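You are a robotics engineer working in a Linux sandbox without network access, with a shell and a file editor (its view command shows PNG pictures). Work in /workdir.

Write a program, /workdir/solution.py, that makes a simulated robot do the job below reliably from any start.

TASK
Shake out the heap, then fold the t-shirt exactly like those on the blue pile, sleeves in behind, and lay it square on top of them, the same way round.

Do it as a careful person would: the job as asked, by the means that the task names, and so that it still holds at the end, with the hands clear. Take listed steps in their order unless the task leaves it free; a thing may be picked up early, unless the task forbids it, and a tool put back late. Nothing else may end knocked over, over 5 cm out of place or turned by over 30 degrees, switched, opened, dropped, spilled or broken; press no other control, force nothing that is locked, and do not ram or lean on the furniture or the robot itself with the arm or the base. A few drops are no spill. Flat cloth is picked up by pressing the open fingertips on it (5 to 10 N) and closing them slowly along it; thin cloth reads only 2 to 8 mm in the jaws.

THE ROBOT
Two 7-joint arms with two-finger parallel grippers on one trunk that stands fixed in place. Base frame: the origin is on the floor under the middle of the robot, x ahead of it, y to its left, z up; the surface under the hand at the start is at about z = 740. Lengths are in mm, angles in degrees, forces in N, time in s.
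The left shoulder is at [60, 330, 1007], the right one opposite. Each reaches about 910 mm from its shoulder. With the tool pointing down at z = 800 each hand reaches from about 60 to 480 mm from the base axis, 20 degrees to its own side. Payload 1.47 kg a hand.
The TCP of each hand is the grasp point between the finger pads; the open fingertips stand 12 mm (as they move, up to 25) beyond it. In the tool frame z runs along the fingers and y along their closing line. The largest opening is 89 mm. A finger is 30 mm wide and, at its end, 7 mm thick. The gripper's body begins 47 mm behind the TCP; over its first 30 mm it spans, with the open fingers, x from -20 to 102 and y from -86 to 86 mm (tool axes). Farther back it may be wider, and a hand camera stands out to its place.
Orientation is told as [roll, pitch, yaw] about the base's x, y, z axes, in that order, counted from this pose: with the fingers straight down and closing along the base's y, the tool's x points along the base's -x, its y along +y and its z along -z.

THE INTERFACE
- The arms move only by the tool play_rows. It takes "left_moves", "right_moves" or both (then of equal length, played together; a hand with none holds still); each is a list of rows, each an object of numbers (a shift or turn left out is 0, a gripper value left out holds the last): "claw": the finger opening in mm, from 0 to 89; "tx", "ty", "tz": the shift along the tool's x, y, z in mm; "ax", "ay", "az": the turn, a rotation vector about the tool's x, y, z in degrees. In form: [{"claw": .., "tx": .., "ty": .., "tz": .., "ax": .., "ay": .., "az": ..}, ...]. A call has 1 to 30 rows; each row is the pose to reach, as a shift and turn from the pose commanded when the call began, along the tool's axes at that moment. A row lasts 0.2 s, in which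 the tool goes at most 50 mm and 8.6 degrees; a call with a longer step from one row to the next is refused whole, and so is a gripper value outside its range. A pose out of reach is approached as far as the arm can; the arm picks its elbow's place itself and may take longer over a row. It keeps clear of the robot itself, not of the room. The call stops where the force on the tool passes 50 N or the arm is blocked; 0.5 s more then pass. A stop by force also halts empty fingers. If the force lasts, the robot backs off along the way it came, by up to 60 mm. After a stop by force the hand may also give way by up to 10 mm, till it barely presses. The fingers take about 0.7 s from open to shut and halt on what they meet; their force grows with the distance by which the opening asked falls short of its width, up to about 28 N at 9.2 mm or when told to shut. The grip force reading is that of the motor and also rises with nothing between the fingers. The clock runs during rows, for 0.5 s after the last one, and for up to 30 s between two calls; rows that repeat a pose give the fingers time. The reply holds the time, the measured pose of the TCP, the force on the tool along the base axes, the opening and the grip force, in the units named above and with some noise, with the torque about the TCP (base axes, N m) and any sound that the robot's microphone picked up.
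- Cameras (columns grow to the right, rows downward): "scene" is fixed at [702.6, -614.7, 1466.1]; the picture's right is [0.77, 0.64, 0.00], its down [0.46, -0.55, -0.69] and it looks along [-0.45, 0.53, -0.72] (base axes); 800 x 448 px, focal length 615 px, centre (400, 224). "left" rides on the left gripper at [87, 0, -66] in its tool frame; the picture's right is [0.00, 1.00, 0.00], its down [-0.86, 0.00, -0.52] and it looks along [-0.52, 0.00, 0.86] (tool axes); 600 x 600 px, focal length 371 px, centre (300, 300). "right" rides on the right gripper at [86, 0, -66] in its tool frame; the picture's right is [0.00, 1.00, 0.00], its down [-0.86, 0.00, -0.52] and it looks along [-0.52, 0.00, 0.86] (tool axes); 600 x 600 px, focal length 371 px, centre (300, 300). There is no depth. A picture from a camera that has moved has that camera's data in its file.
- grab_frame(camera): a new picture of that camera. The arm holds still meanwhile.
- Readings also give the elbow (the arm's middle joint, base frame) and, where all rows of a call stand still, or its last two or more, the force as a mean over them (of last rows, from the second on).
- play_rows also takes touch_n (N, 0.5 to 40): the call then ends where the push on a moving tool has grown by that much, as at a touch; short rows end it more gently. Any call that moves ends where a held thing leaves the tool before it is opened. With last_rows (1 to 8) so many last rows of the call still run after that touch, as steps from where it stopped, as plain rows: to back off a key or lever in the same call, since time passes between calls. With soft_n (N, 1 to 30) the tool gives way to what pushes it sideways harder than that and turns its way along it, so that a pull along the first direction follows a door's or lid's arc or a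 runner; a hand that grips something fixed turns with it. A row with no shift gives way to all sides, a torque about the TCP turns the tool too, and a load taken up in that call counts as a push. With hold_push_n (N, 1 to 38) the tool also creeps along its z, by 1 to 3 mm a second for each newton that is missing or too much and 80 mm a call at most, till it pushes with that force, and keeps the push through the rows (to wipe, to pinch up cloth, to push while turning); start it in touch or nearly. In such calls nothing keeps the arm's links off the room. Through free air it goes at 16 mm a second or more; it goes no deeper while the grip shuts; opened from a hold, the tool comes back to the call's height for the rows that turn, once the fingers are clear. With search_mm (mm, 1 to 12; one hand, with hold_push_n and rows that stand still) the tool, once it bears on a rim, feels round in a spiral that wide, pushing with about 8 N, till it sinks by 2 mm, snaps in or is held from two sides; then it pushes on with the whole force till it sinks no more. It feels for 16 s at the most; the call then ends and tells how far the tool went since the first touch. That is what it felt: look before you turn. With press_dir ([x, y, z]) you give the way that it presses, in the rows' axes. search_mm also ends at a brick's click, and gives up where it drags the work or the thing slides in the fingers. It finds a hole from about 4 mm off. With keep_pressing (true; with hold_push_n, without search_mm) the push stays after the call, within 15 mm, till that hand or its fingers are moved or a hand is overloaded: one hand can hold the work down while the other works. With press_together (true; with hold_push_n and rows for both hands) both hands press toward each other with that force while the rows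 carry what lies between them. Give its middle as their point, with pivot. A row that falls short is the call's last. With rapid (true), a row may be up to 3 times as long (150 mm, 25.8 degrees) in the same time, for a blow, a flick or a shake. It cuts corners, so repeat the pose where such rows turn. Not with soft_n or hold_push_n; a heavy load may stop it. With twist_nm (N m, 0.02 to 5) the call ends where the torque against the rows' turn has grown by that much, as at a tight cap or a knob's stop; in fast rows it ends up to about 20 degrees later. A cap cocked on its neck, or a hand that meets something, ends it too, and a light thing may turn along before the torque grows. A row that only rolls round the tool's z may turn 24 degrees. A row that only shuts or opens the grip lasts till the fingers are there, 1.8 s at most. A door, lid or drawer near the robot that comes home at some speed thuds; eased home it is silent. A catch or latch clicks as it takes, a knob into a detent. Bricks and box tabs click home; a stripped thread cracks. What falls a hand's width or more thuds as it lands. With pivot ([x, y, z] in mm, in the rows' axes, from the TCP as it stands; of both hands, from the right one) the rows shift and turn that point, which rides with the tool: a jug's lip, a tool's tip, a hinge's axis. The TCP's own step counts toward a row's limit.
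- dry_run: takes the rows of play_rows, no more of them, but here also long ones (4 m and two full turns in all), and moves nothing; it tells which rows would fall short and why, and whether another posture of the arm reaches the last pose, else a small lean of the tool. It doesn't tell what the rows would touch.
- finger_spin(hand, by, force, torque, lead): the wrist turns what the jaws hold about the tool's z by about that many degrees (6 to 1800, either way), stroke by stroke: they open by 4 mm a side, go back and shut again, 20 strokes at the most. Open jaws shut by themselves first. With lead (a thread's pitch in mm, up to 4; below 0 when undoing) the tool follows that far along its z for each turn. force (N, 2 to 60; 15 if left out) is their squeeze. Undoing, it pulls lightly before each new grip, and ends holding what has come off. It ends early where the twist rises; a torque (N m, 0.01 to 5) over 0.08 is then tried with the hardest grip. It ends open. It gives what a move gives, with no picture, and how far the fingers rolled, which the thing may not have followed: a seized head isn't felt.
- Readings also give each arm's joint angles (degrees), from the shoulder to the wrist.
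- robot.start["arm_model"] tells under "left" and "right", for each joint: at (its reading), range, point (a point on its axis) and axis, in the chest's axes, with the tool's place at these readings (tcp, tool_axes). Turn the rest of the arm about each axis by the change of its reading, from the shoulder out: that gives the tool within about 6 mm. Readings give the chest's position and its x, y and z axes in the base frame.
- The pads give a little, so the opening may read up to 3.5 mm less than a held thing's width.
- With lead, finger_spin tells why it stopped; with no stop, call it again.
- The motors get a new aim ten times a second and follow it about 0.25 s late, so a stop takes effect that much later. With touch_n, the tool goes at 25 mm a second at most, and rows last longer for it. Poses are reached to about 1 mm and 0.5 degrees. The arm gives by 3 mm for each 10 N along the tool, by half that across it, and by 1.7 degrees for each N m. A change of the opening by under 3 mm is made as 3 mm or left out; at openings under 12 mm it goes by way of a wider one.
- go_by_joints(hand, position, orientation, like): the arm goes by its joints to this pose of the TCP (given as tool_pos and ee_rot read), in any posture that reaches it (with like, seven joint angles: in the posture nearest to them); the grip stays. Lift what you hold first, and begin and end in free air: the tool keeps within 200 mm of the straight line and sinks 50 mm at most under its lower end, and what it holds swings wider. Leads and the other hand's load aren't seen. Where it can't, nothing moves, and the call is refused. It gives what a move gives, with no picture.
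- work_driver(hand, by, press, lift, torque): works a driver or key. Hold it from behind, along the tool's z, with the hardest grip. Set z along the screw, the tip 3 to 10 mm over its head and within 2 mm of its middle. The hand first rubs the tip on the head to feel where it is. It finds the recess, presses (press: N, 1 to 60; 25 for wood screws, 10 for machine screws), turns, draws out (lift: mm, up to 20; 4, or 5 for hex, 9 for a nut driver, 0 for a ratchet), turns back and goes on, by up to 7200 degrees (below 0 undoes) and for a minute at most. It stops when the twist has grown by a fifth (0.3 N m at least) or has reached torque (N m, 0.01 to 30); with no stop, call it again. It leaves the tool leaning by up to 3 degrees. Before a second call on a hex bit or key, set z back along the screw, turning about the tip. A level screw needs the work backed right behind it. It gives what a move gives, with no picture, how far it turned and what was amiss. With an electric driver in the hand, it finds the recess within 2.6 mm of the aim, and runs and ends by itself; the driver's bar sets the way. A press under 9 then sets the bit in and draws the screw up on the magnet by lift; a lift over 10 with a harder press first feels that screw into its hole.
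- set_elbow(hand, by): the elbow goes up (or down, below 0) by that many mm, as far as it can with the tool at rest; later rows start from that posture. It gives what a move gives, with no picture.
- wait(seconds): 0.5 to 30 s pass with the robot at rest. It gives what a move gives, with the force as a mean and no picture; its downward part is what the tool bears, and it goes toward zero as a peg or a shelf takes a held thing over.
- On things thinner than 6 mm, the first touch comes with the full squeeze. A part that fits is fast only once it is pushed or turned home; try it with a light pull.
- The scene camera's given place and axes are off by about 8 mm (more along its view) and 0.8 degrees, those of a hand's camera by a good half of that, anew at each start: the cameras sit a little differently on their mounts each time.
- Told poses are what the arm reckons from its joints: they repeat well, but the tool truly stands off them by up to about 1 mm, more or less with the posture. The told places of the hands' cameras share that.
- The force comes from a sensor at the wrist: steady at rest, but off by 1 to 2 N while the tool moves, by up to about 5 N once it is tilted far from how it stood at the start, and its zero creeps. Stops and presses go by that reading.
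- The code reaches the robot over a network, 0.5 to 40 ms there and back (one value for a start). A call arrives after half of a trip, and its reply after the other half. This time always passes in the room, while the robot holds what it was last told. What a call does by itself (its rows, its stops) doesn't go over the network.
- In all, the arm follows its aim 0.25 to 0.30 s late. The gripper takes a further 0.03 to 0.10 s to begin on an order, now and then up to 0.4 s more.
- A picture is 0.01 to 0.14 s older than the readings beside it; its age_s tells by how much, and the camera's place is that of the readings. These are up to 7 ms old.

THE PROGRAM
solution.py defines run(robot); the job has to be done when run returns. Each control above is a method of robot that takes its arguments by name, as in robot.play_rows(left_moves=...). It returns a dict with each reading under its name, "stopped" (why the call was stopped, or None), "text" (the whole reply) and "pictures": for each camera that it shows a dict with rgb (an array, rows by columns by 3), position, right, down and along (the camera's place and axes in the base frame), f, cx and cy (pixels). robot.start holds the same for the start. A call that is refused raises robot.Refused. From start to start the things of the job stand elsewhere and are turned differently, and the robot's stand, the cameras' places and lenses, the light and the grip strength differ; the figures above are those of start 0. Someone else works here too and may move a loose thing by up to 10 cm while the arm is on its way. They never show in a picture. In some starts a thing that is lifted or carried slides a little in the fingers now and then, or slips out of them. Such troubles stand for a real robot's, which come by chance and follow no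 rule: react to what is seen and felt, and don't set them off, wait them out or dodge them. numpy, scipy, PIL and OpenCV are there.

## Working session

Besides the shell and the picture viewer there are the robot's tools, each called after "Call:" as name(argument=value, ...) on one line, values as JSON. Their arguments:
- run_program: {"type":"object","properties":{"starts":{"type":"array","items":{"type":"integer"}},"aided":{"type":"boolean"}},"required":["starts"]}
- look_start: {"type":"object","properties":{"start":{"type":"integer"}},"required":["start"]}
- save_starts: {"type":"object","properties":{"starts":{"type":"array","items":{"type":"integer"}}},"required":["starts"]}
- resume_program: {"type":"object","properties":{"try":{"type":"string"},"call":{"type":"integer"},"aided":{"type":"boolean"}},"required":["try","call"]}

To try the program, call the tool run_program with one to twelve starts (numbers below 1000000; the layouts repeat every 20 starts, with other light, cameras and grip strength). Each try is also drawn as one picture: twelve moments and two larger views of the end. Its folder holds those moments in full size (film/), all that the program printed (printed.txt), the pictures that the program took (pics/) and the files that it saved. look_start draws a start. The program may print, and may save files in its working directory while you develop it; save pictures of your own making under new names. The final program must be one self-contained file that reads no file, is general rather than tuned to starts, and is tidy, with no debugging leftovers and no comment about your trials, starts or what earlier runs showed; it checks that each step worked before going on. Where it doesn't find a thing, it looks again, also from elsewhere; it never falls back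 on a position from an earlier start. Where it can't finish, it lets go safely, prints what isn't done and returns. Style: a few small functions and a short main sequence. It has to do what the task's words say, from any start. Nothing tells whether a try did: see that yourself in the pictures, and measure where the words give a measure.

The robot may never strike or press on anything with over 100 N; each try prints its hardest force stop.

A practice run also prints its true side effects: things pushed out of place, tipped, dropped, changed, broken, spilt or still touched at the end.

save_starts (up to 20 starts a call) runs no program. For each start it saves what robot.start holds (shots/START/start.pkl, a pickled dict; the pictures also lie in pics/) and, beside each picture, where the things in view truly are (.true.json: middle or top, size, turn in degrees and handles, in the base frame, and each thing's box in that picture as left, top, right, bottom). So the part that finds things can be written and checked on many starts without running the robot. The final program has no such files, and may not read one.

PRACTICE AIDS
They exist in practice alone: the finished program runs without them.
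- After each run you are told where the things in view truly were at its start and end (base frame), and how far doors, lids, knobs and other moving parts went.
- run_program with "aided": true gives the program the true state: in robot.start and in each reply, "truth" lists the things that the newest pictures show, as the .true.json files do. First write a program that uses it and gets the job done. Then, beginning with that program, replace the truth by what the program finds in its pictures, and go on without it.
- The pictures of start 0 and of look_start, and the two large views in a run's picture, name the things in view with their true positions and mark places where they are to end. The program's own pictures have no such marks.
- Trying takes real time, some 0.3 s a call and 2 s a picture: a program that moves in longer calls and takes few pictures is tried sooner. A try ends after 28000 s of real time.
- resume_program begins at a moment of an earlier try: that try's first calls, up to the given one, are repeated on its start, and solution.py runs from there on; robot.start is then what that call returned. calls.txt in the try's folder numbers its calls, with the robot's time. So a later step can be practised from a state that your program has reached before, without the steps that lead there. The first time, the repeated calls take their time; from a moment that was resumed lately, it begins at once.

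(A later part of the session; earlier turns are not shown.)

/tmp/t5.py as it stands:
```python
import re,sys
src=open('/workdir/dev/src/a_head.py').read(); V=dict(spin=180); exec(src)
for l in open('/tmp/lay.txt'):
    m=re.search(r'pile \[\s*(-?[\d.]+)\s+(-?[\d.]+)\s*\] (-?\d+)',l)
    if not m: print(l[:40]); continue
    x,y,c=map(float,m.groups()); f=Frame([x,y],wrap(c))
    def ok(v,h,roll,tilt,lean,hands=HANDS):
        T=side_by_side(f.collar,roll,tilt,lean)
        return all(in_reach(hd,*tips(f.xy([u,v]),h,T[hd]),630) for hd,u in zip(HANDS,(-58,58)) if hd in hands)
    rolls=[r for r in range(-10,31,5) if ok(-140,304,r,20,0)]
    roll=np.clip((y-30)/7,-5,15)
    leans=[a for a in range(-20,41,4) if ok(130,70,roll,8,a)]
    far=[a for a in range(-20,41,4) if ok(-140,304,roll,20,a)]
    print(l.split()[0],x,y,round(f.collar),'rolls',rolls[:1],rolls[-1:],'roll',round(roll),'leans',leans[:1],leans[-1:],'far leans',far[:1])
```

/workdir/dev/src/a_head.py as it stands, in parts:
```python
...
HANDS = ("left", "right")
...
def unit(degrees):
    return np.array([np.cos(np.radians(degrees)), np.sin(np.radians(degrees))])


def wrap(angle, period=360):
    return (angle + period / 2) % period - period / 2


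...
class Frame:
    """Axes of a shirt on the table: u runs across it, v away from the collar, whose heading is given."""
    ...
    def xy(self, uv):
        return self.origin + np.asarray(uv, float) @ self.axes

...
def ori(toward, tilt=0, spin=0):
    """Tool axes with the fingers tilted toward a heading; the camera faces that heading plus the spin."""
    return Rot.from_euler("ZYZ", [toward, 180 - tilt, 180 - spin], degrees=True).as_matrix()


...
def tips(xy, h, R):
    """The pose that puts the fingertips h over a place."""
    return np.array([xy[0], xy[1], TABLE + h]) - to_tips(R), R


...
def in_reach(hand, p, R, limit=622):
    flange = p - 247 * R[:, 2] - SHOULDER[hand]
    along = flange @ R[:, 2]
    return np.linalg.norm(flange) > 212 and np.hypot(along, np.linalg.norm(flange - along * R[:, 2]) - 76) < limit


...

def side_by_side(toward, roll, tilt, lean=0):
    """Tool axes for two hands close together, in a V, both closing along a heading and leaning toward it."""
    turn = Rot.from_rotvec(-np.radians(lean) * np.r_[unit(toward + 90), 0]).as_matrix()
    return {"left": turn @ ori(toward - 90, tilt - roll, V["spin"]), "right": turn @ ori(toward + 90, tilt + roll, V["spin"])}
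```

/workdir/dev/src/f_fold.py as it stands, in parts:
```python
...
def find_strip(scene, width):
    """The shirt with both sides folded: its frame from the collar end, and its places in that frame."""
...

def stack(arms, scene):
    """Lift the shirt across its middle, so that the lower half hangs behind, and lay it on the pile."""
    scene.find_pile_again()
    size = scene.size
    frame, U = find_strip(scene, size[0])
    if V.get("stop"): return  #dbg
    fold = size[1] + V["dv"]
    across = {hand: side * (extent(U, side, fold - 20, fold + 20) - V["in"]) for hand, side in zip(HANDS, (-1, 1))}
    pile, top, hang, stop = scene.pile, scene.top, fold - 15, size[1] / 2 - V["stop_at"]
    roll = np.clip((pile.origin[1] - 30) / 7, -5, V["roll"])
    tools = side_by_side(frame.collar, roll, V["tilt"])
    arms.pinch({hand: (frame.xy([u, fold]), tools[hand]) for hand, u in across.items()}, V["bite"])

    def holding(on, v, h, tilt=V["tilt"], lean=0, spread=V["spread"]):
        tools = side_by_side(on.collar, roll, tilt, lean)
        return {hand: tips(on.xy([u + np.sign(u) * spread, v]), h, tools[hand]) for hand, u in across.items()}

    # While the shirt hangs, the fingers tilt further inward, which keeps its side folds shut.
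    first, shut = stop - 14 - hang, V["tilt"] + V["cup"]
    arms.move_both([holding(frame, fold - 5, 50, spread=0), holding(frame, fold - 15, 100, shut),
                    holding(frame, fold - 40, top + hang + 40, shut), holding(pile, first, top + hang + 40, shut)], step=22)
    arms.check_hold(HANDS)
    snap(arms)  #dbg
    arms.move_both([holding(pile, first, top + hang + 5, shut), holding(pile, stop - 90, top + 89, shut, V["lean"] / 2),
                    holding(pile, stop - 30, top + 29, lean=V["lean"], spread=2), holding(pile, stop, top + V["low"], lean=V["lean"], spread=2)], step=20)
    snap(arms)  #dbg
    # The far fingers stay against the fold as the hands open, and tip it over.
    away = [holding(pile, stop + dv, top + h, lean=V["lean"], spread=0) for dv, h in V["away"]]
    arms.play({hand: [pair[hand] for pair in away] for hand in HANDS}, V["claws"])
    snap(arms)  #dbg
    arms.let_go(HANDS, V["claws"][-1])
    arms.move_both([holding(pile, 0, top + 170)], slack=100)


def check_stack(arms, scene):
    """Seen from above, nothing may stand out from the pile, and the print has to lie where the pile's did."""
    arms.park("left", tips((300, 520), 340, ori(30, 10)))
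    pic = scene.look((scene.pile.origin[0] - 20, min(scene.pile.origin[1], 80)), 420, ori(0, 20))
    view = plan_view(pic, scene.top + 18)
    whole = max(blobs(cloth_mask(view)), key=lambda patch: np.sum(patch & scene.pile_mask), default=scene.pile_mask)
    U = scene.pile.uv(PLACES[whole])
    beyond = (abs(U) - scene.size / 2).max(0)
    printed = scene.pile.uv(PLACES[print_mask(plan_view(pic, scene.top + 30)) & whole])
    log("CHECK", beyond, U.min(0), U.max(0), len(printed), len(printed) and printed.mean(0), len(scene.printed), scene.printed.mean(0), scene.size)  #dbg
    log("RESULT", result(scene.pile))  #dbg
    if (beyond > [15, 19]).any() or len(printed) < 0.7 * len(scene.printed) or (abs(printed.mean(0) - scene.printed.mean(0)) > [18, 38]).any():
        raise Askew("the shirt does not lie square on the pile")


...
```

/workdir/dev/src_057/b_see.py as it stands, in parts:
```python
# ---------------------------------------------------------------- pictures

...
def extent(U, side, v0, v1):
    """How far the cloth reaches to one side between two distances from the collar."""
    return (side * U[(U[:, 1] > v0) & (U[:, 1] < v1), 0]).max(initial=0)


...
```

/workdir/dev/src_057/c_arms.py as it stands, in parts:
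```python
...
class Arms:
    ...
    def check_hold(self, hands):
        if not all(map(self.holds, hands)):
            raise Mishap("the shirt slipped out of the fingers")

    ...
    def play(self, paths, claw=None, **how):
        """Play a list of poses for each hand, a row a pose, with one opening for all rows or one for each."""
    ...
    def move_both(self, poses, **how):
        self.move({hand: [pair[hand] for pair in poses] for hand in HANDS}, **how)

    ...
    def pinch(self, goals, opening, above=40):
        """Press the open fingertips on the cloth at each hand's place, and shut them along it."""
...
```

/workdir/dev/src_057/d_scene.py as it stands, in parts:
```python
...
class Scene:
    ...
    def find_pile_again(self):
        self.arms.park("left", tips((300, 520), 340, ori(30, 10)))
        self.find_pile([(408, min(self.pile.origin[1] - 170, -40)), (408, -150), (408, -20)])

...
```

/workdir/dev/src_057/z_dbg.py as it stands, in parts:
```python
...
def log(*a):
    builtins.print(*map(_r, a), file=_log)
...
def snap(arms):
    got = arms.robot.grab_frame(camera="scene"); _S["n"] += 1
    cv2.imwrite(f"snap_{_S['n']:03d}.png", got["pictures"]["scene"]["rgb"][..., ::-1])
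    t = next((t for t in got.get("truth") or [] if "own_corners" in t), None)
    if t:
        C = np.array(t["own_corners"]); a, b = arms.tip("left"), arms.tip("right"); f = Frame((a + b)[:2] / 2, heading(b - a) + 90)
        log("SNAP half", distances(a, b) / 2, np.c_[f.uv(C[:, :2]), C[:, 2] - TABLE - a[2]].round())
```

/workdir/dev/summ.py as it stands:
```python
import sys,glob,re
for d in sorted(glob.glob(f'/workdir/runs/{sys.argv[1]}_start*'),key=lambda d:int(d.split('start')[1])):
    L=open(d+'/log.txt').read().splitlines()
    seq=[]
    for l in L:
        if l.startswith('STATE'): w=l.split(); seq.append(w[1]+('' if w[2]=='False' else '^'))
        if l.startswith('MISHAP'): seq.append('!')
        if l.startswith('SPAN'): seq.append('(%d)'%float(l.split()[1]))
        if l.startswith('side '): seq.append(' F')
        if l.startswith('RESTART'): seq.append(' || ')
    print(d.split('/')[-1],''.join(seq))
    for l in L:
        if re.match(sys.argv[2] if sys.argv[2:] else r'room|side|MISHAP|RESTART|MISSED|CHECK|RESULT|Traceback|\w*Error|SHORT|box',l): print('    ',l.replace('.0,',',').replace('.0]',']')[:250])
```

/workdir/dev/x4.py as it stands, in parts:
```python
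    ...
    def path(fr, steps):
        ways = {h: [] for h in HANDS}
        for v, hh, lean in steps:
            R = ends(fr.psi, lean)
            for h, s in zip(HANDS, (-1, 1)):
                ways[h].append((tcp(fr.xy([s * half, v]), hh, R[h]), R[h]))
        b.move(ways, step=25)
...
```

View /tmp/m.png

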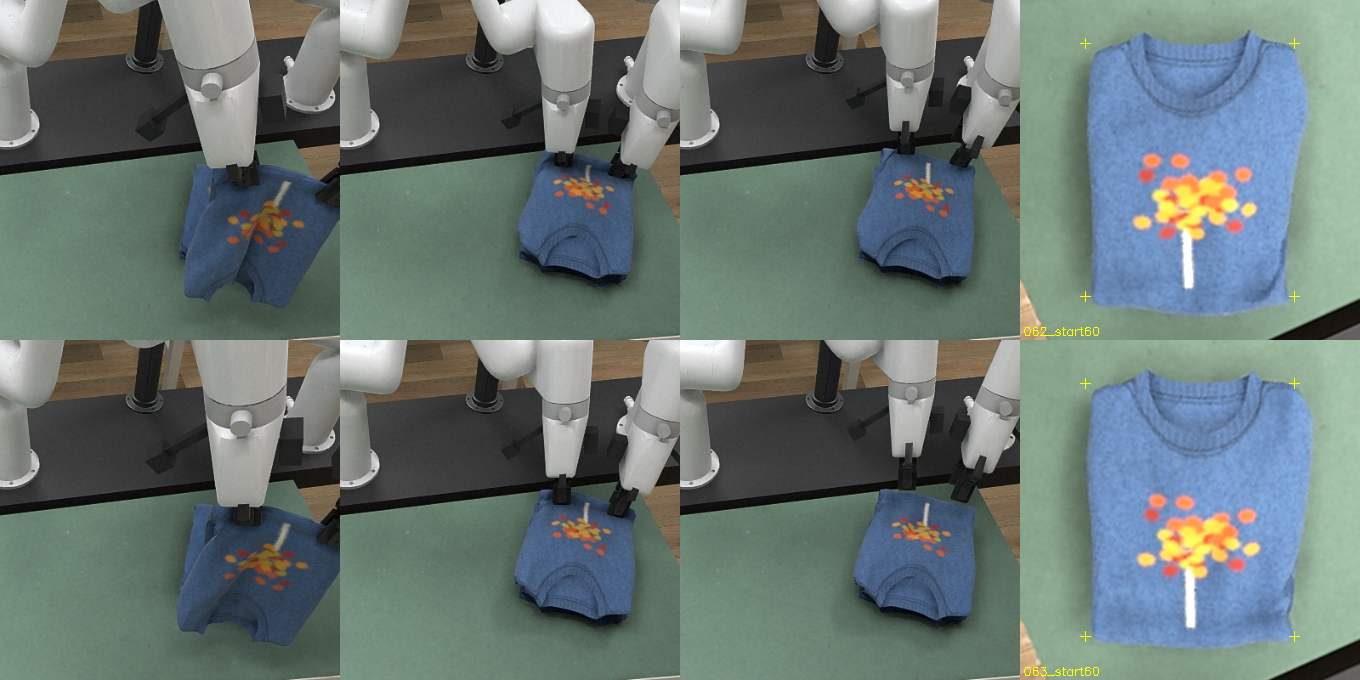

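```bash
cd /workdir; python3 - <<'E'
p='dev/src/a_head.py'; s=open(p).read()
old=s[s.index('def side_by_side'):s.index('# ---------------------------------------------------------------- pictures')]
new='''def side_by_side(toward, roll, tilt, lean):
    """Tool axes for two hands close together in a V, cameras outward, closing along a heading and leaning toward it."""
    turn = Rot.from_rotvec(-np.radians(lean) * np.r_[unit(toward + 90), 0]).as_matrix()
    return {"left": turn @ ori(toward - 90, tilt - roll, 180), "right": turn @ ori(toward + 90, tilt + roll, 180)}


'''
s=s.replace(old,new); open(p,'w').write(s)
p='dev/src/f_fold.py'; s=open(p).read()
old=s[s.index('def stack('):s.index('def check_stack')]
new='''def stack(arms, scene):
    """Lift the shirt across its middle, so that the lower half hangs behind, and lay it on the pile."""
    scene.find_pile_again()
    pile, top, (width, length) = scene.pile, scene.top, scene.size
    frame, U = find_strip(scene, width)
    fold, stop = length + V["dv"], length / 2 - V["stop_at"]
    # Upright fingers well inside the edges take the folded sides along, and keep them shut while the shirt hangs.
    across = {hand: side * max(extent(U, side, fold - 20, fold + 20) - V["in"], 50) for hand, side in zip(HANDS, (-1, 1))}
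    roll = np.clip((pile.origin[1] - 30) / 7, -5, 8)

    def holding(on, v, h, lean, cup=0):
        tools = side_by_side(on.collar, roll, 9 + cup, lean)
        return {hand: tips(on.xy([u + np.sign(u) * (2 + cup / 3), v]), h, tools[hand]) for hand, u in across.items()}

    lean = next((lean for lean in range(22, -10, -4)
                 if all(in_reach(hand, *pose) for hand, pose in holding(pile, stop + 30, top + 28, lean).items())), -10)
    tools = side_by_side(frame.collar, roll, 9, 0)
    arms.pinch({hand: (frame.xy([u, fold]), tools[hand]) for hand, u in across.items()}, 54)
    hang, cup = top + fold - 15, V["cup"]
    arms.move_both([holding(frame, fold - 5, 50, 0), holding(frame, fold - 15, 100, 0, cup),
                    holding(frame, fold - 40, hang + 40, 0, cup), holding(pile, stop - fold, hang + 40, max(lean - 10, 0), cup)], step=22)
    arms.check_hold(HANDS)
    log("lean", lean, roll, across)  #dbg
    snap(arms)  #dbg
    arms.move_both([holding(pile, stop - fold, hang + 5, max(lean - 10, 0), cup), holding(pile, stop - 90, top + 89, lean / 2, cup),
                    holding(pile, stop - 30, top + 29, lean), holding(pile, stop, top + 22, lean)], step=20)
    # The far fingers stay against the fold while the hands open, and tip it over.
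    away = [holding(pile, stop + dv, top + 22 + dv / 4, lean) for dv in (0, 0, 8, 18, 30, 38)]
    arms.play({hand: [pair[hand] for pair in away] for hand in HANDS}, [20, 25, 35, 45, 50, 50])
    arms.move_both([holding(pile, stop + 25, top + 110, lean / 2), holding(pile, 0, top + 190, 0, 10)], slack=100)


'''
s=s.replace(old,new); open(p,'w').write(s)
E
cat > /tmp/v.py <<'E'
STEPS, ATTEMPTS = 14, 1
V = dict(open=32, H=(150, 115), loss=5, slope=1, lines=((10, 19), (10, 20)), dv=6, stop_at=14, cup=7, inset=12); V["in"] = 32
import os
if int(os.path.basename(os.getcwd()).split("start")[1]) % 2: V.update(lines=((14, 17), (14, 19)), cup=10)
E
python3 dev/build.py /tmp/v.py; sed -i 's/V=dict(spin=180)/V={}/' /tmp/t5.py; cat > /tmp/t6.py <<'E'
import re,sys
exec(open('/workdir/dev/src/a_head.py').read())
for l in open('/tmp/lay.txt'):
    m=re.search(r'pile \[\s*(-?[\d.]+)\s+(-?[\d.]+)\s*\] (-?\d+)',l)
    x,y,c=map(float,m.groups()); f=Frame([x,y],wrap(c)); roll=np.clip((y-30)/7,-5,8)
    def ok(v,h,tilt,lean,lim=622):
        T=side_by_side(f.collar,roll,tilt,lean)
        return all(in_reach(hd,*tips(f.xy([u,v]),h,T[hd]),lim) for hd,u in zip(HANDS,(-58,58)))
    lean=next(a for a in range(22,-10,-4) if ok(130,70,9,a))
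    print(l.split()[0],lean,[next(lim for lim in range(500,800,5) if ok(v,h,16,le,lim)) for v,h,le in((-135,304,max(lean-10,0)),(-135,269,max(lean-10,0)),(10,130,lean/2))])
E
python3 /tmp/t6.py
```

```text
797 lines
Traceback (most recent call last):
  File "<stdin>", line 2, in <module>
ValueError: substring not found
Traceback (most recent call last):
  File "/tmp/t6.py", line 9, in <module>
    lean=next(a for a in range(22,-10,-4) if ok(130,70,9,a))
  File "/tmp/t6.py", line 9, in <genexpr>
    lean=next(a for a in range(22,-10,-4) if ok(130,70,9,a))
                                             ~~^^^^^^^^^^^^
  File "/tmp/t6.py", line 7, in ok
    T=side_by_side(f.collar,roll,tilt,lean)
  File "<string>", line 121, in side_by_side
NameError: name 'V' is not defined
```

```bash
cd /workdir; python3 - <<'E'
p='dev/src/a_head.py'; s=open(p).read()
old=s[s.index('def side_by_side'):]
new='''def side_by_side(toward, roll, tilt, lean):
    """Tool axes for two hands close together in a V, cameras outward, closing along a heading and leaning toward it."""
    turn = Rot.from_rotvec(-np.radians(lean) * np.r_[unit(toward + 90), 0]).as_matrix()
    return {"left": turn @ ori(toward - 90, tilt - roll, 180), "right": turn @ ori(toward + 90, tilt + roll, 180)}


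'''
s=s.replace(old,new); open(p,'w').write(s)
p='dev/src/f_fold.py'; s=open(p).read()
old=s[s.index('def stack('):s.index('def check_stack')]
new='''def stack(arms, scene):
    """Lift the shirt across its middle, so that the lower half hangs behind, and lay it on the pile."""
    scene.find_pile_again()
    pile, top, (width, length) = scene.pile, scene.top, scene.size
    frame, U = find_strip(scene, width)
    fold, stop = length + V["dv"], length / 2 - V["stop_at"]
    # Upright fingers well inside the edges take the folded sides along, and keep them shut while the shirt hangs.
    across = {hand: side * max(extent(U, side, fold - 20, fold + 20) - V["in"], 50) for hand, side in zip(HANDS, (-1, 1))}
    roll = np.clip((pile.origin[1] - 30) / 7, -5, 8)

    def holding(on, v, h, lean, cup=0):
        tools = side_by_side(on.collar, roll, 9 + cup, lean)
        return {hand: tips(on.xy([u + np.sign(u) * (2 + cup / 3), v]), h, tools[hand]) for hand, u in across.items()}

    lean = next((lean for lean in range(22, -10, -4)
                 if all(in_reach(hand, *pose) for hand, pose in holding(pile, stop + 30, top + 28, lean).items())), -10)
    tools = side_by_side(frame.collar, roll, 9, 0)
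    arms.pinch({hand: (frame.xy([u, fold]), tools[hand]) for hand, u in across.items()}, 54)
    hang, cup = top + fold - 15, V["cup"]
    arms.move_both([holding(frame, fold - 5, 50, 0), holding(frame, fold - 15, 100, 0, cup),
                    holding(frame, fold - 40, hang + 40, 0, cup), holding(pile, stop - fold, hang + 40, max(lean - 10, 0), cup)], step=22)
    arms.check_hold(HANDS)
    log("lean", lean, roll, across)  #dbg
    snap(arms)  #dbg
    arms.move_both([holding(pile, stop - fold, hang + 5, max(lean - 10, 0), cup), holding(pile, stop - 90, top + 89, lean / 2, cup),
                    holding(pile, stop - 30, top + 29, lean), holding(pile, stop, top + 22, lean)], step=20)
    # The far fingers stay against the fold while the hands open, and tip it over.
    away = [holding(pile, stop + dv, top + 22 + dv / 4, lean) for dv in (0, 0, 8, 18, 30, 38)]
    arms.play({hand: [pair[hand] for pair in away] for hand in HANDS}, [20, 25, 35, 45, 50, 50])
    arms.move_both([holding(pile, stop + 25, top + 110, lean / 2), holding(pile, 0, top + 190, 0, 10)], slack=100)


'''
s=s.replace(old,new); open(p,'w').write(s)
E
python3 dev/build.py /tmp/v.py; python3 /tmp/t6.py
```

```text
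795 lines
0 14 [530, 510, 500]
1 22 [525, 505, 500]
2 22 [520, 500, 500]
3 22 [500, 500, 500]
4 14 [545, 530, 500]
5 22 [580, 565, 500]
6 22 [500, 500, 500]
7 22 [545, 525, 500]
8 10 [515, 500, 500]
9 22 [560, 540, 500]
10 22 [545, 530, 500]
11 22 [590, 575, 500]
12 22 [500, 500, 500]
13 22 [595, 580, 500]
14 10 [550, 530, 500]
15 22 [510, 500, 500]
16 22 [500, 500, 500]
17 22 [500, 500, 500]
18 22 [565, 550, 500]
19 22 [525, 510, 500]
```

Call:
run_program(starts=[80,81,82,83,84,85,86,88,89,91,93,94], aided=true)

```text
start 80: the program ran to its end; ended at 697 s after 290 calls; force stops 0; side effects: none; picture: runs/064_start80/film.png
truly, at the start (base frame, mm): blue painting t-shirt middle [512.0, -259.0, 772.0], its own corners (two of the hem, then the upper outer ends) [[591.0, -254.0, 741.0], [519.0, -263.0, 741.0], [463.0, -161.0, 741.0], [567.0, -336.0, 741.0]], the middle of its top edge [428.0, -237.0, 745.0], 21% lying open; folded painting t-shirt middle [370.0, 54.0, 771.0], turned -113.0 degrees; folded painting t-shirt middle [379.0, 58.0, 750.0], turned -116.0 degrees; washing basket middle [769.0, 73.0, 782.0], turned 86.0 degrees
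truly, at the end (base frame, mm): blue painting t-shirt middle [350.0, 67.0, 799.0], its own corners (two of the hem, then the upper outer ends) [[419.0, 75.0, 789.0], [362.0, 0.0, 787.0], [386.0, 42.0, 790.0], [410.0, 46.0, 790.0]], the middle of its top edge [467.0, -1.0, 783.0], 31% lying open; folded painting t-shirt middle [370.0, 54.0, 771.0], turned -113.0 degrees; folded painting t-shirt middle [379.0, 58.0, 750.0], turned -116.0 degrees

start 81: the program ran to its end; ended at 534 s after 224 calls; force stops 0; side effects: none; picture: runs/064_start81/film.png
truly, at the start (base frame, mm): blue painting t-shirt middle [512.0, -209.0, 772.0], its own corners (two of the hem, then the upper outer ends) [[591.0, -204.0, 741.0], [519.0, -213.0, 741.0], [463.0, -111.0, 741.0], [567.0, -286.0, 741.0]], the middle of its top edge [428.0, -187.0, 745.0], 21% lying open; folded painting t-shirt middle [422.0, 51.0, 771.0], turned -109.0 degrees; folded painting t-shirt middle [432.0, 54.0, 750.0], turned -112.0 degrees
truly, at the end (base frame, mm): blue painting t-shirt middle [402.0, 64.0, 798.0], its own corners (two of the hem, then the upper outer ends) [[500.0, 81.0, 784.0], [407.0, -4.0, 789.0], [423.0, 19.0, 790.0], [440.0, 38.0, 811.0]], the middle of its top edge [508.0, 11.0, 783.0], 30% lying open; folded painting t-shirt middle [422.0, 51.0, 771.0], turned -109.0 degrees; folded painting t-shirt middle [432.0, 54.0, 750.0], turned -112.0 degrees

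start 82: the program ran to its end; ended at 706 s after 304 calls; force stops 0; side effects: none; picture: runs/064_start82/film.png
truly, at the start (base frame, mm): blue painting t-shirt middle [515.0, -263.0, 775.0], its own corners (two of the hem, then the upper outer ends) [[508.0, -307.0, 741.0], [488.0, -257.0, 742.0], [505.0, -147.0, 741.0], [573.0, -303.0, 741.0]], the middle of its top edge [516.0, -233.0, 796.0], 18% lying open; folded painting t-shirt middle [400.0, 73.0, 771.0], turned -82.0 degrees; folded painting t-shirt middle [411.0, 83.0, 750.0], turned -85.0 degrees; washing basket middle [755.0, 97.0, 782.0], turned 82.0 degrees
truly, at the end (base frame, mm): blue painting t-shirt middle [374.0, 69.0, 803.0], its own corners (two of the hem, then the upper outer ends) [[425.0, 90.0, 784.0], [426.0, 57.0, 787.0], [427.0, 47.0, 801.0], [441.0, 88.0, 792.0]], the middle of its top edge [511.0, 40.0, 784.0], 26% lying open; folded painting t-shirt middle [400.0, 73.0, 771.0], turned -82.0 degrees; folded painting t-shirt middle [411.0, 83.0, 750.0], turned -85.0 degrees
Not done: the shirt does not lie square on the pile

start 83: the program ran to its end; ended at 590 s after 246 calls; force stops 0; side effects: none; picture: runs/064_start83/film.png
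truly, at the start (base frame, mm): blue painting t-shirt middle [518.0, -291.0, 772.0], its own corners (two of the hem, then the upper outer ends) [[439.0, -295.0, 741.0], [511.0, -286.0, 741.0], [567.0, -389.0, 741.0], [463.0, -214.0, 741.0]], the middle of its top edge [602.0, -313.0, 745.0], 20% lying open; folded painting t-shirt middle [371.0, -23.0, 771.0], turned -75.0 degrees; folded painting t-shirt middle [381.0, -11.0, 750.0], turned -78.0 degrees
truly, at the end (base frame, mm): blue painting t-shirt middle [349.0, -410.0, 748.0], its own corners (two of the hem, then the upper outer ends) [[556.0, -549.0, 751.0], [499.0, -241.0, 750.0], [266.0, -187.0, 742.0], [273.0, -650.0, 756.0]], the middle of its top edge [362.0, -417.0, 746.0], 65% lying open; folded painting t-shirt middle [371.0, -23.0, 771.0], turned -75.0 degrees; folded painting t-shirt middle [381.0, -11.0, 750.0], turned -78.0 degrees
Not done: the shirt does not come to lie open

start 84: the program ran to its end; ended at 556 s after 236 calls; force stops 0; side effects: none; picture: runs/064_start84/film.png
truly, at the start (base frame, mm): blue painting t-shirt middle [515.0, -137.0, 775.0], its own corners (two of the hem, then the upper outer ends) [[522.0, -93.0, 741.0], [542.0, -143.0, 742.0], [525.0, -252.0, 741.0], [457.0, -97.0, 741.0]], the middle of its top edge [514.0, -167.0, 796.0], 18% lying open; folded painting t-shirt middle [431.0, 165.0, 771.0], turned -104.0 degrees; folded painting t-shirt middle [441.0, 164.0, 750.0], turned -107.0 degrees; washing basket middle [818.0, 169.0, 782.0], turned 91.0 degrees
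truly, at the end (base frame, mm): blue painting t-shirt middle [407.0, 172.0, 797.0], its own corners (two of the hem, then the upper outer ends) [[489.0, 200.0, 788.0], [430.0, 113.0, 790.0], [435.0, 129.0, 783.0], [464.0, 168.0, 786.0]], the middle of its top edge [527.0, 136.0, 783.0], 29% lying open; folded painting t-shirt middle [431.0, 165.0, 771.0], turned -104.0 degrees; folded painting t-shirt middle [441.0, 164.0, 750.0], turned -107.0 degrees
Not done: the shirt does not lie square on the pile

start 85: the program ran to its end; ended at 480 s after 209 calls; force stops 0; side effects: none; picture: runs/064_start85/film.png
truly, at the start (base frame, mm): blue painting t-shirt middle [515.0, -187.0, 775.0], its own corners (two of the hem, then the upper outer ends) [[522.0, -143.0, 741.0], [542.0, -193.0, 742.0], [525.0, -302.0, 741.0], [457.0, -147.0, 741.0]], the middle of its top edge [514.0, -217.0, 796.0], 18% lying open; folded painting t-shirt middle [437.0, 121.0, 771.0], turned -76.0 degrees; folded painting t-shirt middle [447.0, 133.0, 750.0], turned -79.0 degrees; washing basket middle [771.0, 132.0, 782.0], turned 92.0 degrees
truly, at the end (base frame, mm): blue painting t-shirt middle [412.0, 107.0, 801.0], its own corners (two of the hem, then the upper outer ends) [[446.0, 158.0, 783.0], [471.0, 89.0, 793.0], [468.0, 102.0, 793.0], [454.0, 107.0, 797.0]], the middle of its top edge [538.0, 128.0, 783.0], 28% lying open; folded painting t-shirt middle [437.0, 121.0, 771.0], turned -76.0 degrees; folded painting t-shirt middle [447.0, 133.0, 750.0], turned -79.0 degrees

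start 86: the program ran to its end; ended at 496 s after 220 calls; force stops 0; side effects: none; picture: runs/064_start86/film.png
truly, at the start (base frame, mm): blue painting t-shirt middle [515.0, -263.0, 775.0], its own corners (two of the hem, then the upper outer ends) [[508.0, -307.0, 741.0], [488.0, -257.0, 742.0], [506.0, -147.0, 741.0], [573.0, -302.0, 741.0]], the middle of its top edge [516.0, -233.0, 796.0], 18% lying open; folded painting t-shirt middle [350.0, 76.0, 771.0], turned -83.0 degrees; folded painting t-shirt middle [362.0, 85.0, 750.0], turned -86.0 degrees; washing basket middle [807.0, 50.0, 782.0], turned 90.0 degrees
truly, at the end (base frame, mm): blue painting t-shirt middle [327.0, 64.0, 801.0], its own corners (two of the hem, then the upper outer ends) [[400.0, 112.0, 787.0], [387.0, 54.0, 790.0], [384.0, 55.0, 798.0], [364.0, 64.0, 814.0]], the middle of its top edge [447.0, 82.0, 783.0], 28% lying open; folded painting t-shirt middle [350.0, 76.0, 771.0], turned -83.0 degrees; folded painting t-shirt middle [362.0, 85.0, 750.0], turned -86.0 degrees

start 88: the program ran to its end; ended at 505 s after 220 calls; force stops 0; side effects: none; picture: runs/064_start88/film.png
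truly, at the start (base frame, mm): blue painting t-shirt middle [512.0, -259.0, 772.0], its own corners (two of the hem, then the upper outer ends) [[591.0, -254.0, 741.0], [519.0, -263.0, 741.0], [463.0, -161.0, 741.0], [567.0, -336.0, 741.0]], the middle of its top edge [428.0, -237.0, 745.0], 21% lying open; folded painting t-shirt middle [347.0, 98.0, 771.0], turned -89.0 degrees; folded painting t-shirt middle [357.0, 102.0, 750.0], turned -91.0 degrees; washing basket middle [802.0, 51.0, 782.0], turned 92.0 degrees
truly, at the end (base frame, mm): blue painting t-shirt middle [323.0, 90.0, 799.0], its own corners (two of the hem, then the upper outer ends) [[380.0, 136.0, 799.0], [387.0, 72.0, 794.0], [380.0, 32.0, 793.0], [363.0, 136.0, 790.0]], the middle of its top edge [447.0, 70.0, 783.0], 29% lying open; folded painting t-shirt middle [347.0, 98.0, 771.0], turned -89.0 degrees; folded painting t-shirt middle [357.0, 102.0, 750.0], turned -91.0 degrees

start 89: the program ran to its end; ended at 392 s after 169 calls; force stops 0; side effects: none; picture: runs/064_start89/film.png
truly, at the start (base frame, mm): blue painting t-shirt middle [518.0, -241.0, 772.0], its own corners (two of the hem, then the upper outer ends) [[439.0, -245.0, 741.0], [511.0, -236.0, 741.0], [568.0, -339.0, 741.0], [463.0, -164.0, 741.0]], the middle of its top edge [602.0, -263.0, 745.0], 20% lying open; folded painting t-shirt middle [392.0, 62.0, 771.0], turned -63.0 degrees; folded painting t-shirt middle [399.0, 67.0, 750.0], turned -66.0 degrees; washing basket middle [773.0, 106.0, 782.0], turned 85.0 degrees
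truly, at the end (base frame, mm): blue painting t-shirt middle [374.0, 56.0, 798.0], its own corners (two of the hem, then the upper outer ends) [[396.0, 107.0, 789.0], [428.0, 40.0, 788.0], [437.0, 41.0, 792.0], [413.0, 79.0, 785.0]], the middle of its top edge [488.0, 101.0, 783.0], 29% lying open; folded painting t-shirt middle [392.0, 62.0, 771.0], turned -63.0 degrees; folded painting t-shirt middle [399.0, 67.0, 750.0], turned -66.0 degrees

start 91: the program ran to its end; ended at 608 s after 258 calls; force stops 0; side effects: none; picture: runs/064_start91/film.png
truly, at the start (base frame, mm): blue painting t-shirt middle [512.0, -209.0, 772.0], its own corners (two of the hem, then the upper outer ends) [[591.0, -204.0, 741.0], [519.0, -213.0, 741.0], [463.0, -111.0, 741.0], [567.0, -286.0, 741.0]], the middle of its top edge [428.0, -187.0, 745.0], 21% lying open; folded painting t-shirt middle [481.0, 62.0, 771.0], turned -77.0 degrees; folded painting t-shirt middle [492.0, 74.0, 750.0], turned -80.0 degrees; washing basket middle [798.0, 136.0, 782.0], turned 90.0 degrees
truly, at the end (base frame, mm): blue painting t-shirt middle [403.0, -375.0, 749.0], its own corners (two of the hem, then the upper outer ends) [[524.0, -165.0, 742.0], [232.0, -183.0, 752.0], [321.0, -516.0, 753.0], [601.0, -455.0, 743.0]], the middle of its top edge [441.0, -387.0, 742.0], 71% lying open; folded painting t-shirt middle [481.0, 62.0, 771.0], turned -77.0 degrees; folded painting t-shirt middle [492.0, 74.0, 750.0], turned -80.0 degrees
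Not done: the shirt does not come to lie open

start 93: the program ran to its end; ended at 625 s after 250 calls; force stops 0; side effects: none; picture: runs/064_start93/film.png
truly, at the start (base frame, mm): blue painting t-shirt middle [615.0, -213.0, 775.0], its own corners (two of the hem, then the upper outer ends) [[608.0, -257.0, 741.0], [588.0, -207.0, 742.0], [605.0, -97.0, 741.0], [673.0, -253.0, 741.0]], the middle of its top edge [616.0, -183.0, 796.0], 18% lying open; folded painting t-shirt middle [468.0, 146.0, 771.0], turned -84.0 degrees
truly, at the end (base frame, mm): blue painting t-shirt middle [536.0, -281.0, 757.0], its own corners (two of the hem, then the upper outer ends) [[526.0, -114.0, 802.0], [531.0, -381.0, 763.0], [526.0, -493.0, 743.0], [538.0, -156.0, 741.0]], the middle of its top edge [462.0, -298.0, 742.0], 35% lying open; folded painting t-shirt middle [468.0, 146.0, 771.0], turned -84.0 degrees; folded painting t-shirt middle [480.0, 154.0, 750.0], turned -87.0 degrees
Not done: the shirt does not come to lie open

start 94: the program ran to its end; ended at 726 s after 304 calls; force stops 0; side effects: none; picture: runs/064_start94/film.png
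truly, at the start (base frame, mm): blue painting t-shirt middle [515.0, -213.0, 775.0], its own corners (two of the hem, then the upper outer ends) [[508.0, -257.0, 741.0], [488.0, -207.0, 742.0], [505.0, -97.0, 741.0], [573.0, -253.0, 741.0]], the middle of its top edge [516.0, -183.0, 796.0], 18% lying open; folded painting t-shirt middle [397.0, 115.0, 771.0], turned -111.0 degrees; folded painting t-shirt middle [406.0, 118.0, 750.0], turned -114.0 degrees
truly, at the end (base frame, mm): blue painting t-shirt middle [375.0, 123.0, 797.0], its own corners (two of the hem, then the upper outer ends) [[453.0, 171.0, 789.0], [405.0, 64.0, 788.0], [431.0, 65.0, 783.0], [413.0, 114.0, 790.0]], the middle of its top edge [487.0, 83.0, 783.0], 31% lying open; folded painting t-shirt middle [394.0, 116.0, 771.0], turned -111.0 degrees; folded painting t-shirt middle [404.0, 119.0, 750.0], turned -114.0 degrees
```

```bash
cd /workdir; python3 dev/summ.py 064
```

```text
064_start80 ssS(474)R(382)R(484)sS(519)R(443)H(302)T(231)H^(284)N^(315) F F
     room 176.0 -80.0 -832.0
     side -1 [668.6, -335.19] -3.58 6.72 [-5.08, 152.16] [[160, 175], [182, 184], [192, 177], [157, 156], [159, 157], [160, 156], [166, 154]] neck [17, 3]
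     side 1 [686.1, -210.6] -5.9 7.68 [-1.83, 157.03] [[88, 168], [92, 231], [93, 203], [93, 159], [92, 160], [88, 161], [78, 162]] neck [13, 4]
     box [703.57, -216.6] -4.86 [184.27, 444.69] [6.46, 154.53] [[89, 87], [89, 91], [90, 92], [91, 90], [92, 91], [88, 92], [79, 91]] neck [15, 6]
     CHECK [12.29, 14.58] [-106.9, -112.11] [100.72, 129.18] 611 [10.1, 35.44] 562 [2.36, 36.98] [189.22, 229.19]
     RESULT {'corners': [[91, 111], [94, -89], [-105, -78], [-90, 118]], 'neck': [13, -111], 'own': [[-38, -37], [53, -14], [5, -19], [-8, -40]], 'top': 826, 'est': [[1, 2], -1]}
064_start81 ssS(468)R(427)H(307)T(230)H^(289)N^(305) F F
     room 186.0 -78.0 -774.0
     side -1 [669.61, -325.84] -1.66 6.13 [-7.05, 149.38] [[150, 176], [171, 193], [187, 173], [155, 159], [160, 159], [160, 157], [162, 156]] neck [14, 5]
     side 1 [675.98, -196.48] -1.2 3.07 [-4.53, 152.95] [[96, 175], [96, 232], [97, 201], [96, 160], [97, 158], [95, 159], [88, 158]] neck [5, 9]
     box [700, -201] 0.0 [186, 444] [6.84, 156.61] [[89, 83], [91, 93], [89, 93], [93, 93], [93, 91], [91, 85], [87, 87]] neck [12, 15]
     CHECK [11.51, 13.58] [-106.77, -106.71] [102.94, 129.74] 696 [11.2, 48.09] 571 [3.38, 37.99] [190.53, 232.31]
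     RESULT {'corners': [[90, 114], [94, -77], [-106, -78], [-103, 115]], 'neck': [10, -94], 'own': [[-54, -64], [57, -4], [30, -11], [6, -21]], 'top': 827, 'est': [[-6, -1], -2]}
064_start82 ssS(469)R(271)T(301)H^(254)N^(261)N^(296)N^(303)V^(391)H(301)N^(296) F F || 
     room 184.0 -62 -826.0
     side -1 [674.23, -302.96] -0.67 5.6 [-6.14, 150.25] [[160, 170], [184, 192], [175, 165], [154, 156], [158, 155], [159, 155], [160, 154]] neck [7, 12]
     side 1 [684.64, -149.67] 5.65 13.65 [19.53, 146.9] [[50, 159], [62, 224], [70, 197], [78, 163], [86, 165], [92, 160], [93, 155]] neck [47, 12]
     box [705.31, -152.04] 6.58 [168.5, 451.08] [19.39, 150.95] [[51, 74], [64, 78], [73, 78], [79, 79], [81, 81], [84, 81], [81, 84]] neck [49, 10]
     CHECK [3.61, 12.23] [-86.14, -113.97] [97.62, 127.44] 611 [31.72, 43.85] 551 [4.61, 36.66] [188.02, 230.42]
     RESULT {'corners': [[-90, 112], [83, 113], [97, -90], [-82, -80]], 'neck': [48, -105], 'own': [[-13, -27], [19, -24], [30, -23], [-9, -43]], 'top': 837, 'est': [[-5, -0], -2]}
     RESTART the shirt does not lie square on the pile
064_start83 sS(449)R^(466)H(293)!ssS(420)H(293)!sS(463)R(286)!sS^(470)R(446) || 
     room 188.0 -146.0 -874.0
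     MISHAP a place is out of the left hand's reach
     MISHAP a place is out of the left hand's reach
     MISHAP a place is out of the left hand's reach
     RESTART the shirt does not come to lie open
064_start84 sS(455)R(415)R^(461)sS(517)R^(419)H(302)N^(313) F F || 
     room 172.0 -62 -730.0
     side -1 [679.78, -308.01] -2.29 9.31 [1.97, 150.28] [[172, 168], [192, 225], [168, 197], [155, 160], [158, 160], [160, 160], [164, 159]] neck [-11, 10]
     side 1 [689.48, -202.16] -4.0 3.68 [-0.4, 141.23] [[79, 172], [82, 234], [83, 208], [83, 159], [82, 159], [80, 159], [80, 160]] neck [-7, 5]
     box [703.25, -199.18] -1.41 [167.8, 437.21] [3.16, 144.44] [[74, 84], [76, 84], [77, 81], [80, 83], [82, 82], [83, 84], [83, 83]] neck [1, 7]
     CHECK [0.78, 21.66] [-90.84, -119.72] [95.72, 137.93] 675 [3.62, 25.44] 599 [3.44, 37.25] [189.88, 232.54]
     RESULT {'corners': [[72, 131], [93, -89], [-72, -108], [-85, 122]], 'neck': [5, -100], 'own': [[-48, -48], [51, -12], [34, -13], [-11, -31]], 'top': 823, 'est': [[-4, 4], -1]}
     RESTART the shirt does not lie square on the pile
064_start85 sS(514)R(477)H(301)T(244)H^(275)N^(301) F F
     room 180.0 -62 -778.0
     side -1 [668.11, -316.67] -2.41 4.07 [-3.15, 156.14] [[162, 174], [184, 172], [186, 162], [155, 158], [157, 158], [158, 158], [160, 159]] neck [5, 5]
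     side 1 [700.16, -194.74] -2.06 3.91 [-2.7, 154.38] [[83, 165], [87, 226], [85, 203], [89, 158], [91, 160], [91, 160], [86, 160]] neck [6, 4]
     box [720, -196] 0.0 [176, 442] [7.39, 152.77] [[74, 82], [80, 82], [82, 82], [88, 84], [88, 88], [88, 88], [84, 86]] neck [15, 8]
     CHECK [10.84, 12.35] [-94.91, -111.07] [104.02, 126.69] 671 [2.65, 36.63] 573 [4.71, 35.71] [186.36, 228.67]
     RESULT {'corners': [[-99, 115], [79, 123], [78, -98], [-62, -95]], 'neck': [18, -100], 'own': [[-34, -18], [39, -25], [26, -25], [18, -13]], 'top': 828, 'est': [[-5, 5], -1]}
064_start86 ssS(438)R(313)h^(283)T(242)H^(285)N^(294) F F
     room 182.0 -62 -826.0
     side -1 [679.28, -301.57] -0.17 5.7 [3.68, 155.72] [[171, 177], [187, 193], [171, 197], [157, 159], [157, 157], [157, 155], [160, 154]] neck [-4, 10]
     side 1 [686.77, -191.99] -1.58 7.22 [-1.15, 156.29] [[95, 178], [95, 237], [95, 205], [92, 155], [86, 156], [83, 160], [77, 159]] neck [-10, 6]
     box [706.41, -181.27] 1.79 [175.98, 450.9] [12.58, 162.08] [[79, 87], [83, 87], [85, 84], [87, 86], [84, 88], [82, 88], [80, 88]] neck [12, 10]
     CHECK [11.5, 13.49] [-90.72, -109.51] [104.86, 128.21] 642 [14.31, 47.96] 591 [2.95, 36.76] [186.71, 229.44]
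     RESULT {'corners': [[-90, 119], [85, 114], [81, -96], [-88, -74]], 'neck': [6, -97], 'own': [[-30, -54], [26, -34], [25, -31], [14, -12]], 'top': 829, 'est': [[-6, -1], -1]}
064_start88 ssS(500)R(455)H(305)T(239)H^(285)N^(300) F F
     room 184.0 -68.0 -826.0
     side -1 [667.38, -321.74] -1.16 10.08 [-5.27, 152.49] [[161, 174], [180, 196], [186, 176], [159, 153], [160, 150], [159, 150], [164, 151]] neck [4, 8]
     side 1 [689.73, -194.53] -1.73 4.26 [-1.69, 154.34] [[83, 161], [91, 229], [94, 198], [96, 157], [96, 161], [94, 160], [91, 158]] neck [7, 8]
     box [696, -193] 0.0 [190, 444] [10.43, 153.67] [[79, 93], [89, 91], [91, 91], [95, 93], [95, 95], [93, 91], [91, 83]] neck [23, 8]
     CHECK [15, 15] [-98, -109] [110, 131] 679 [13.08, 43.34] 592 [3.11, 37.21] [190, 232]
     RESULT {'corners': [[90, 121], [94, -97], [-75, -83], [-104, 117]], 'neck': [30, -99], 'own': [[-37, -34], [27, -40], [67, -32], [-38, -17]], 'top': 828, 'est': [[-4, -2], -1]}
064_start89 sS(467)R^(490)h^(305)N^(304) F F
     room 180.0 -74.0 -832.0
     side -1 [677.29, -327.76] -0.21 4.89 [1.23, 145.59] [[174, 160], [221, 191], [179, 195], [159, 157], [159, 157], [156, 160], [156, 162]] neck [5, 10]
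     side 1 [671.13, -187.75] -0.46 6.88 [5.89, 138.5] [[83, 179], [83, 211], [82, 206], [82, 158], [85, 159], [85, 159], [77, 161]] neck [1, 13]
     box [667.73, -199.01] -0.44 [170.38, 437.26] [10.05, 135.7] [[83, 81], [84, 82], [84, 80], [85, 85], [85, 85], [82, 84], [82, 82]] neck [12, 14]
     CHECK [0.76, 13.14] [-93.98, -119.39] [95.53, 129.28] 711 [13.26, 12.66] 596 [3.67, 36.08] [189.54, 232.28]
     RESULT {'corners': [[-93, 108], [77, 116], [89, -98], [-98, -101]], 'neck': [9, -103], 'own': [[-38, -24], [36, -22], [39, -31], [-6, -26]], 'top': 822, 'est': [[-6, 2], -2]}
064_start91 ssS(452)R(393)R(448)sS(497)R(427)R(487)sS^(480)R(445)H(306)T(240) || 
     room 184.0 -62 -780.0
     RESTART the shirt does not come to lie open
064_start93 ssS(455)R(337)h^(281)!sS^(464)R(413)H(293)!sS(390)R^(353)H(284)!s || 
     room 290.0 -62 -776.0
     MISHAP a place is out of the left hand's reach
     MISHAP a place is out of the left hand's reach
     MISHAP a place is out of the left hand's reach
     RESTART the shirt does not come to lie open
064_start94 ssS(463)R(253)T(281)H^(276)N^(301)N^(299)N^(299)V^(391)H(302)N^(312) F F
     room 180.0 -62 -782.0
     side -1 [670.89, -308.57] -0.59 3.85 [-2.18, 145.41] [[170, 184], [195, 189], [195, 193], [158, 158], [158, 157], [157, 157], [160, 160]] neck [3, 11]
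     side 1 [672.2, -201.83] -2.46 8.66 [-4.89, 146.32] [[94, 187], [95, 239], [94, 203], [94, 155], [92, 157], [89, 160], [87, 164]] neck [-11, 12]
     box [682, -196] 0.0 [188, 438] [3.51, 143.19] [[90, 92], [88, 94], [88, 92], [90, 92], [88, 92], [86, 94], [94, 88]] neck [-2, 14]
     CHECK [7.87, 18.48] [-104.29, -115.74] [104.71, 136.6] 705 [3.99, 25.01] 631 [2.07, 38.55] [193.68, 236.25]
     RESULT {'corners': [[87, 121], [102, -94], [-99, -90], [-100, 110]], 'neck': [-3, -99], 'own': [[-72, -35], [45, -29], [34, -53], [-5, -18]], 'top': 822, 'est': [[-3, -1], -1]}
```

```bash
cd /workdir; O=-f python3 dev/show4.py 064_start80 064_start81 064_start82 064_start84 064_start85 064_start86 064_start88 064_start89 064_start94; cp /tmp/m.png /tmp/m1.png; python3 dev/show.py 064_start80 064_start81 064_start82 064_start85 064_start88; python3 -c "
from PIL import Image
im=Image.open('/tmp/m.png'); im.resize((int(im.width*.8),int(im.height*.8))).save('/tmp/m.png')"
```

```text
(no output)
```

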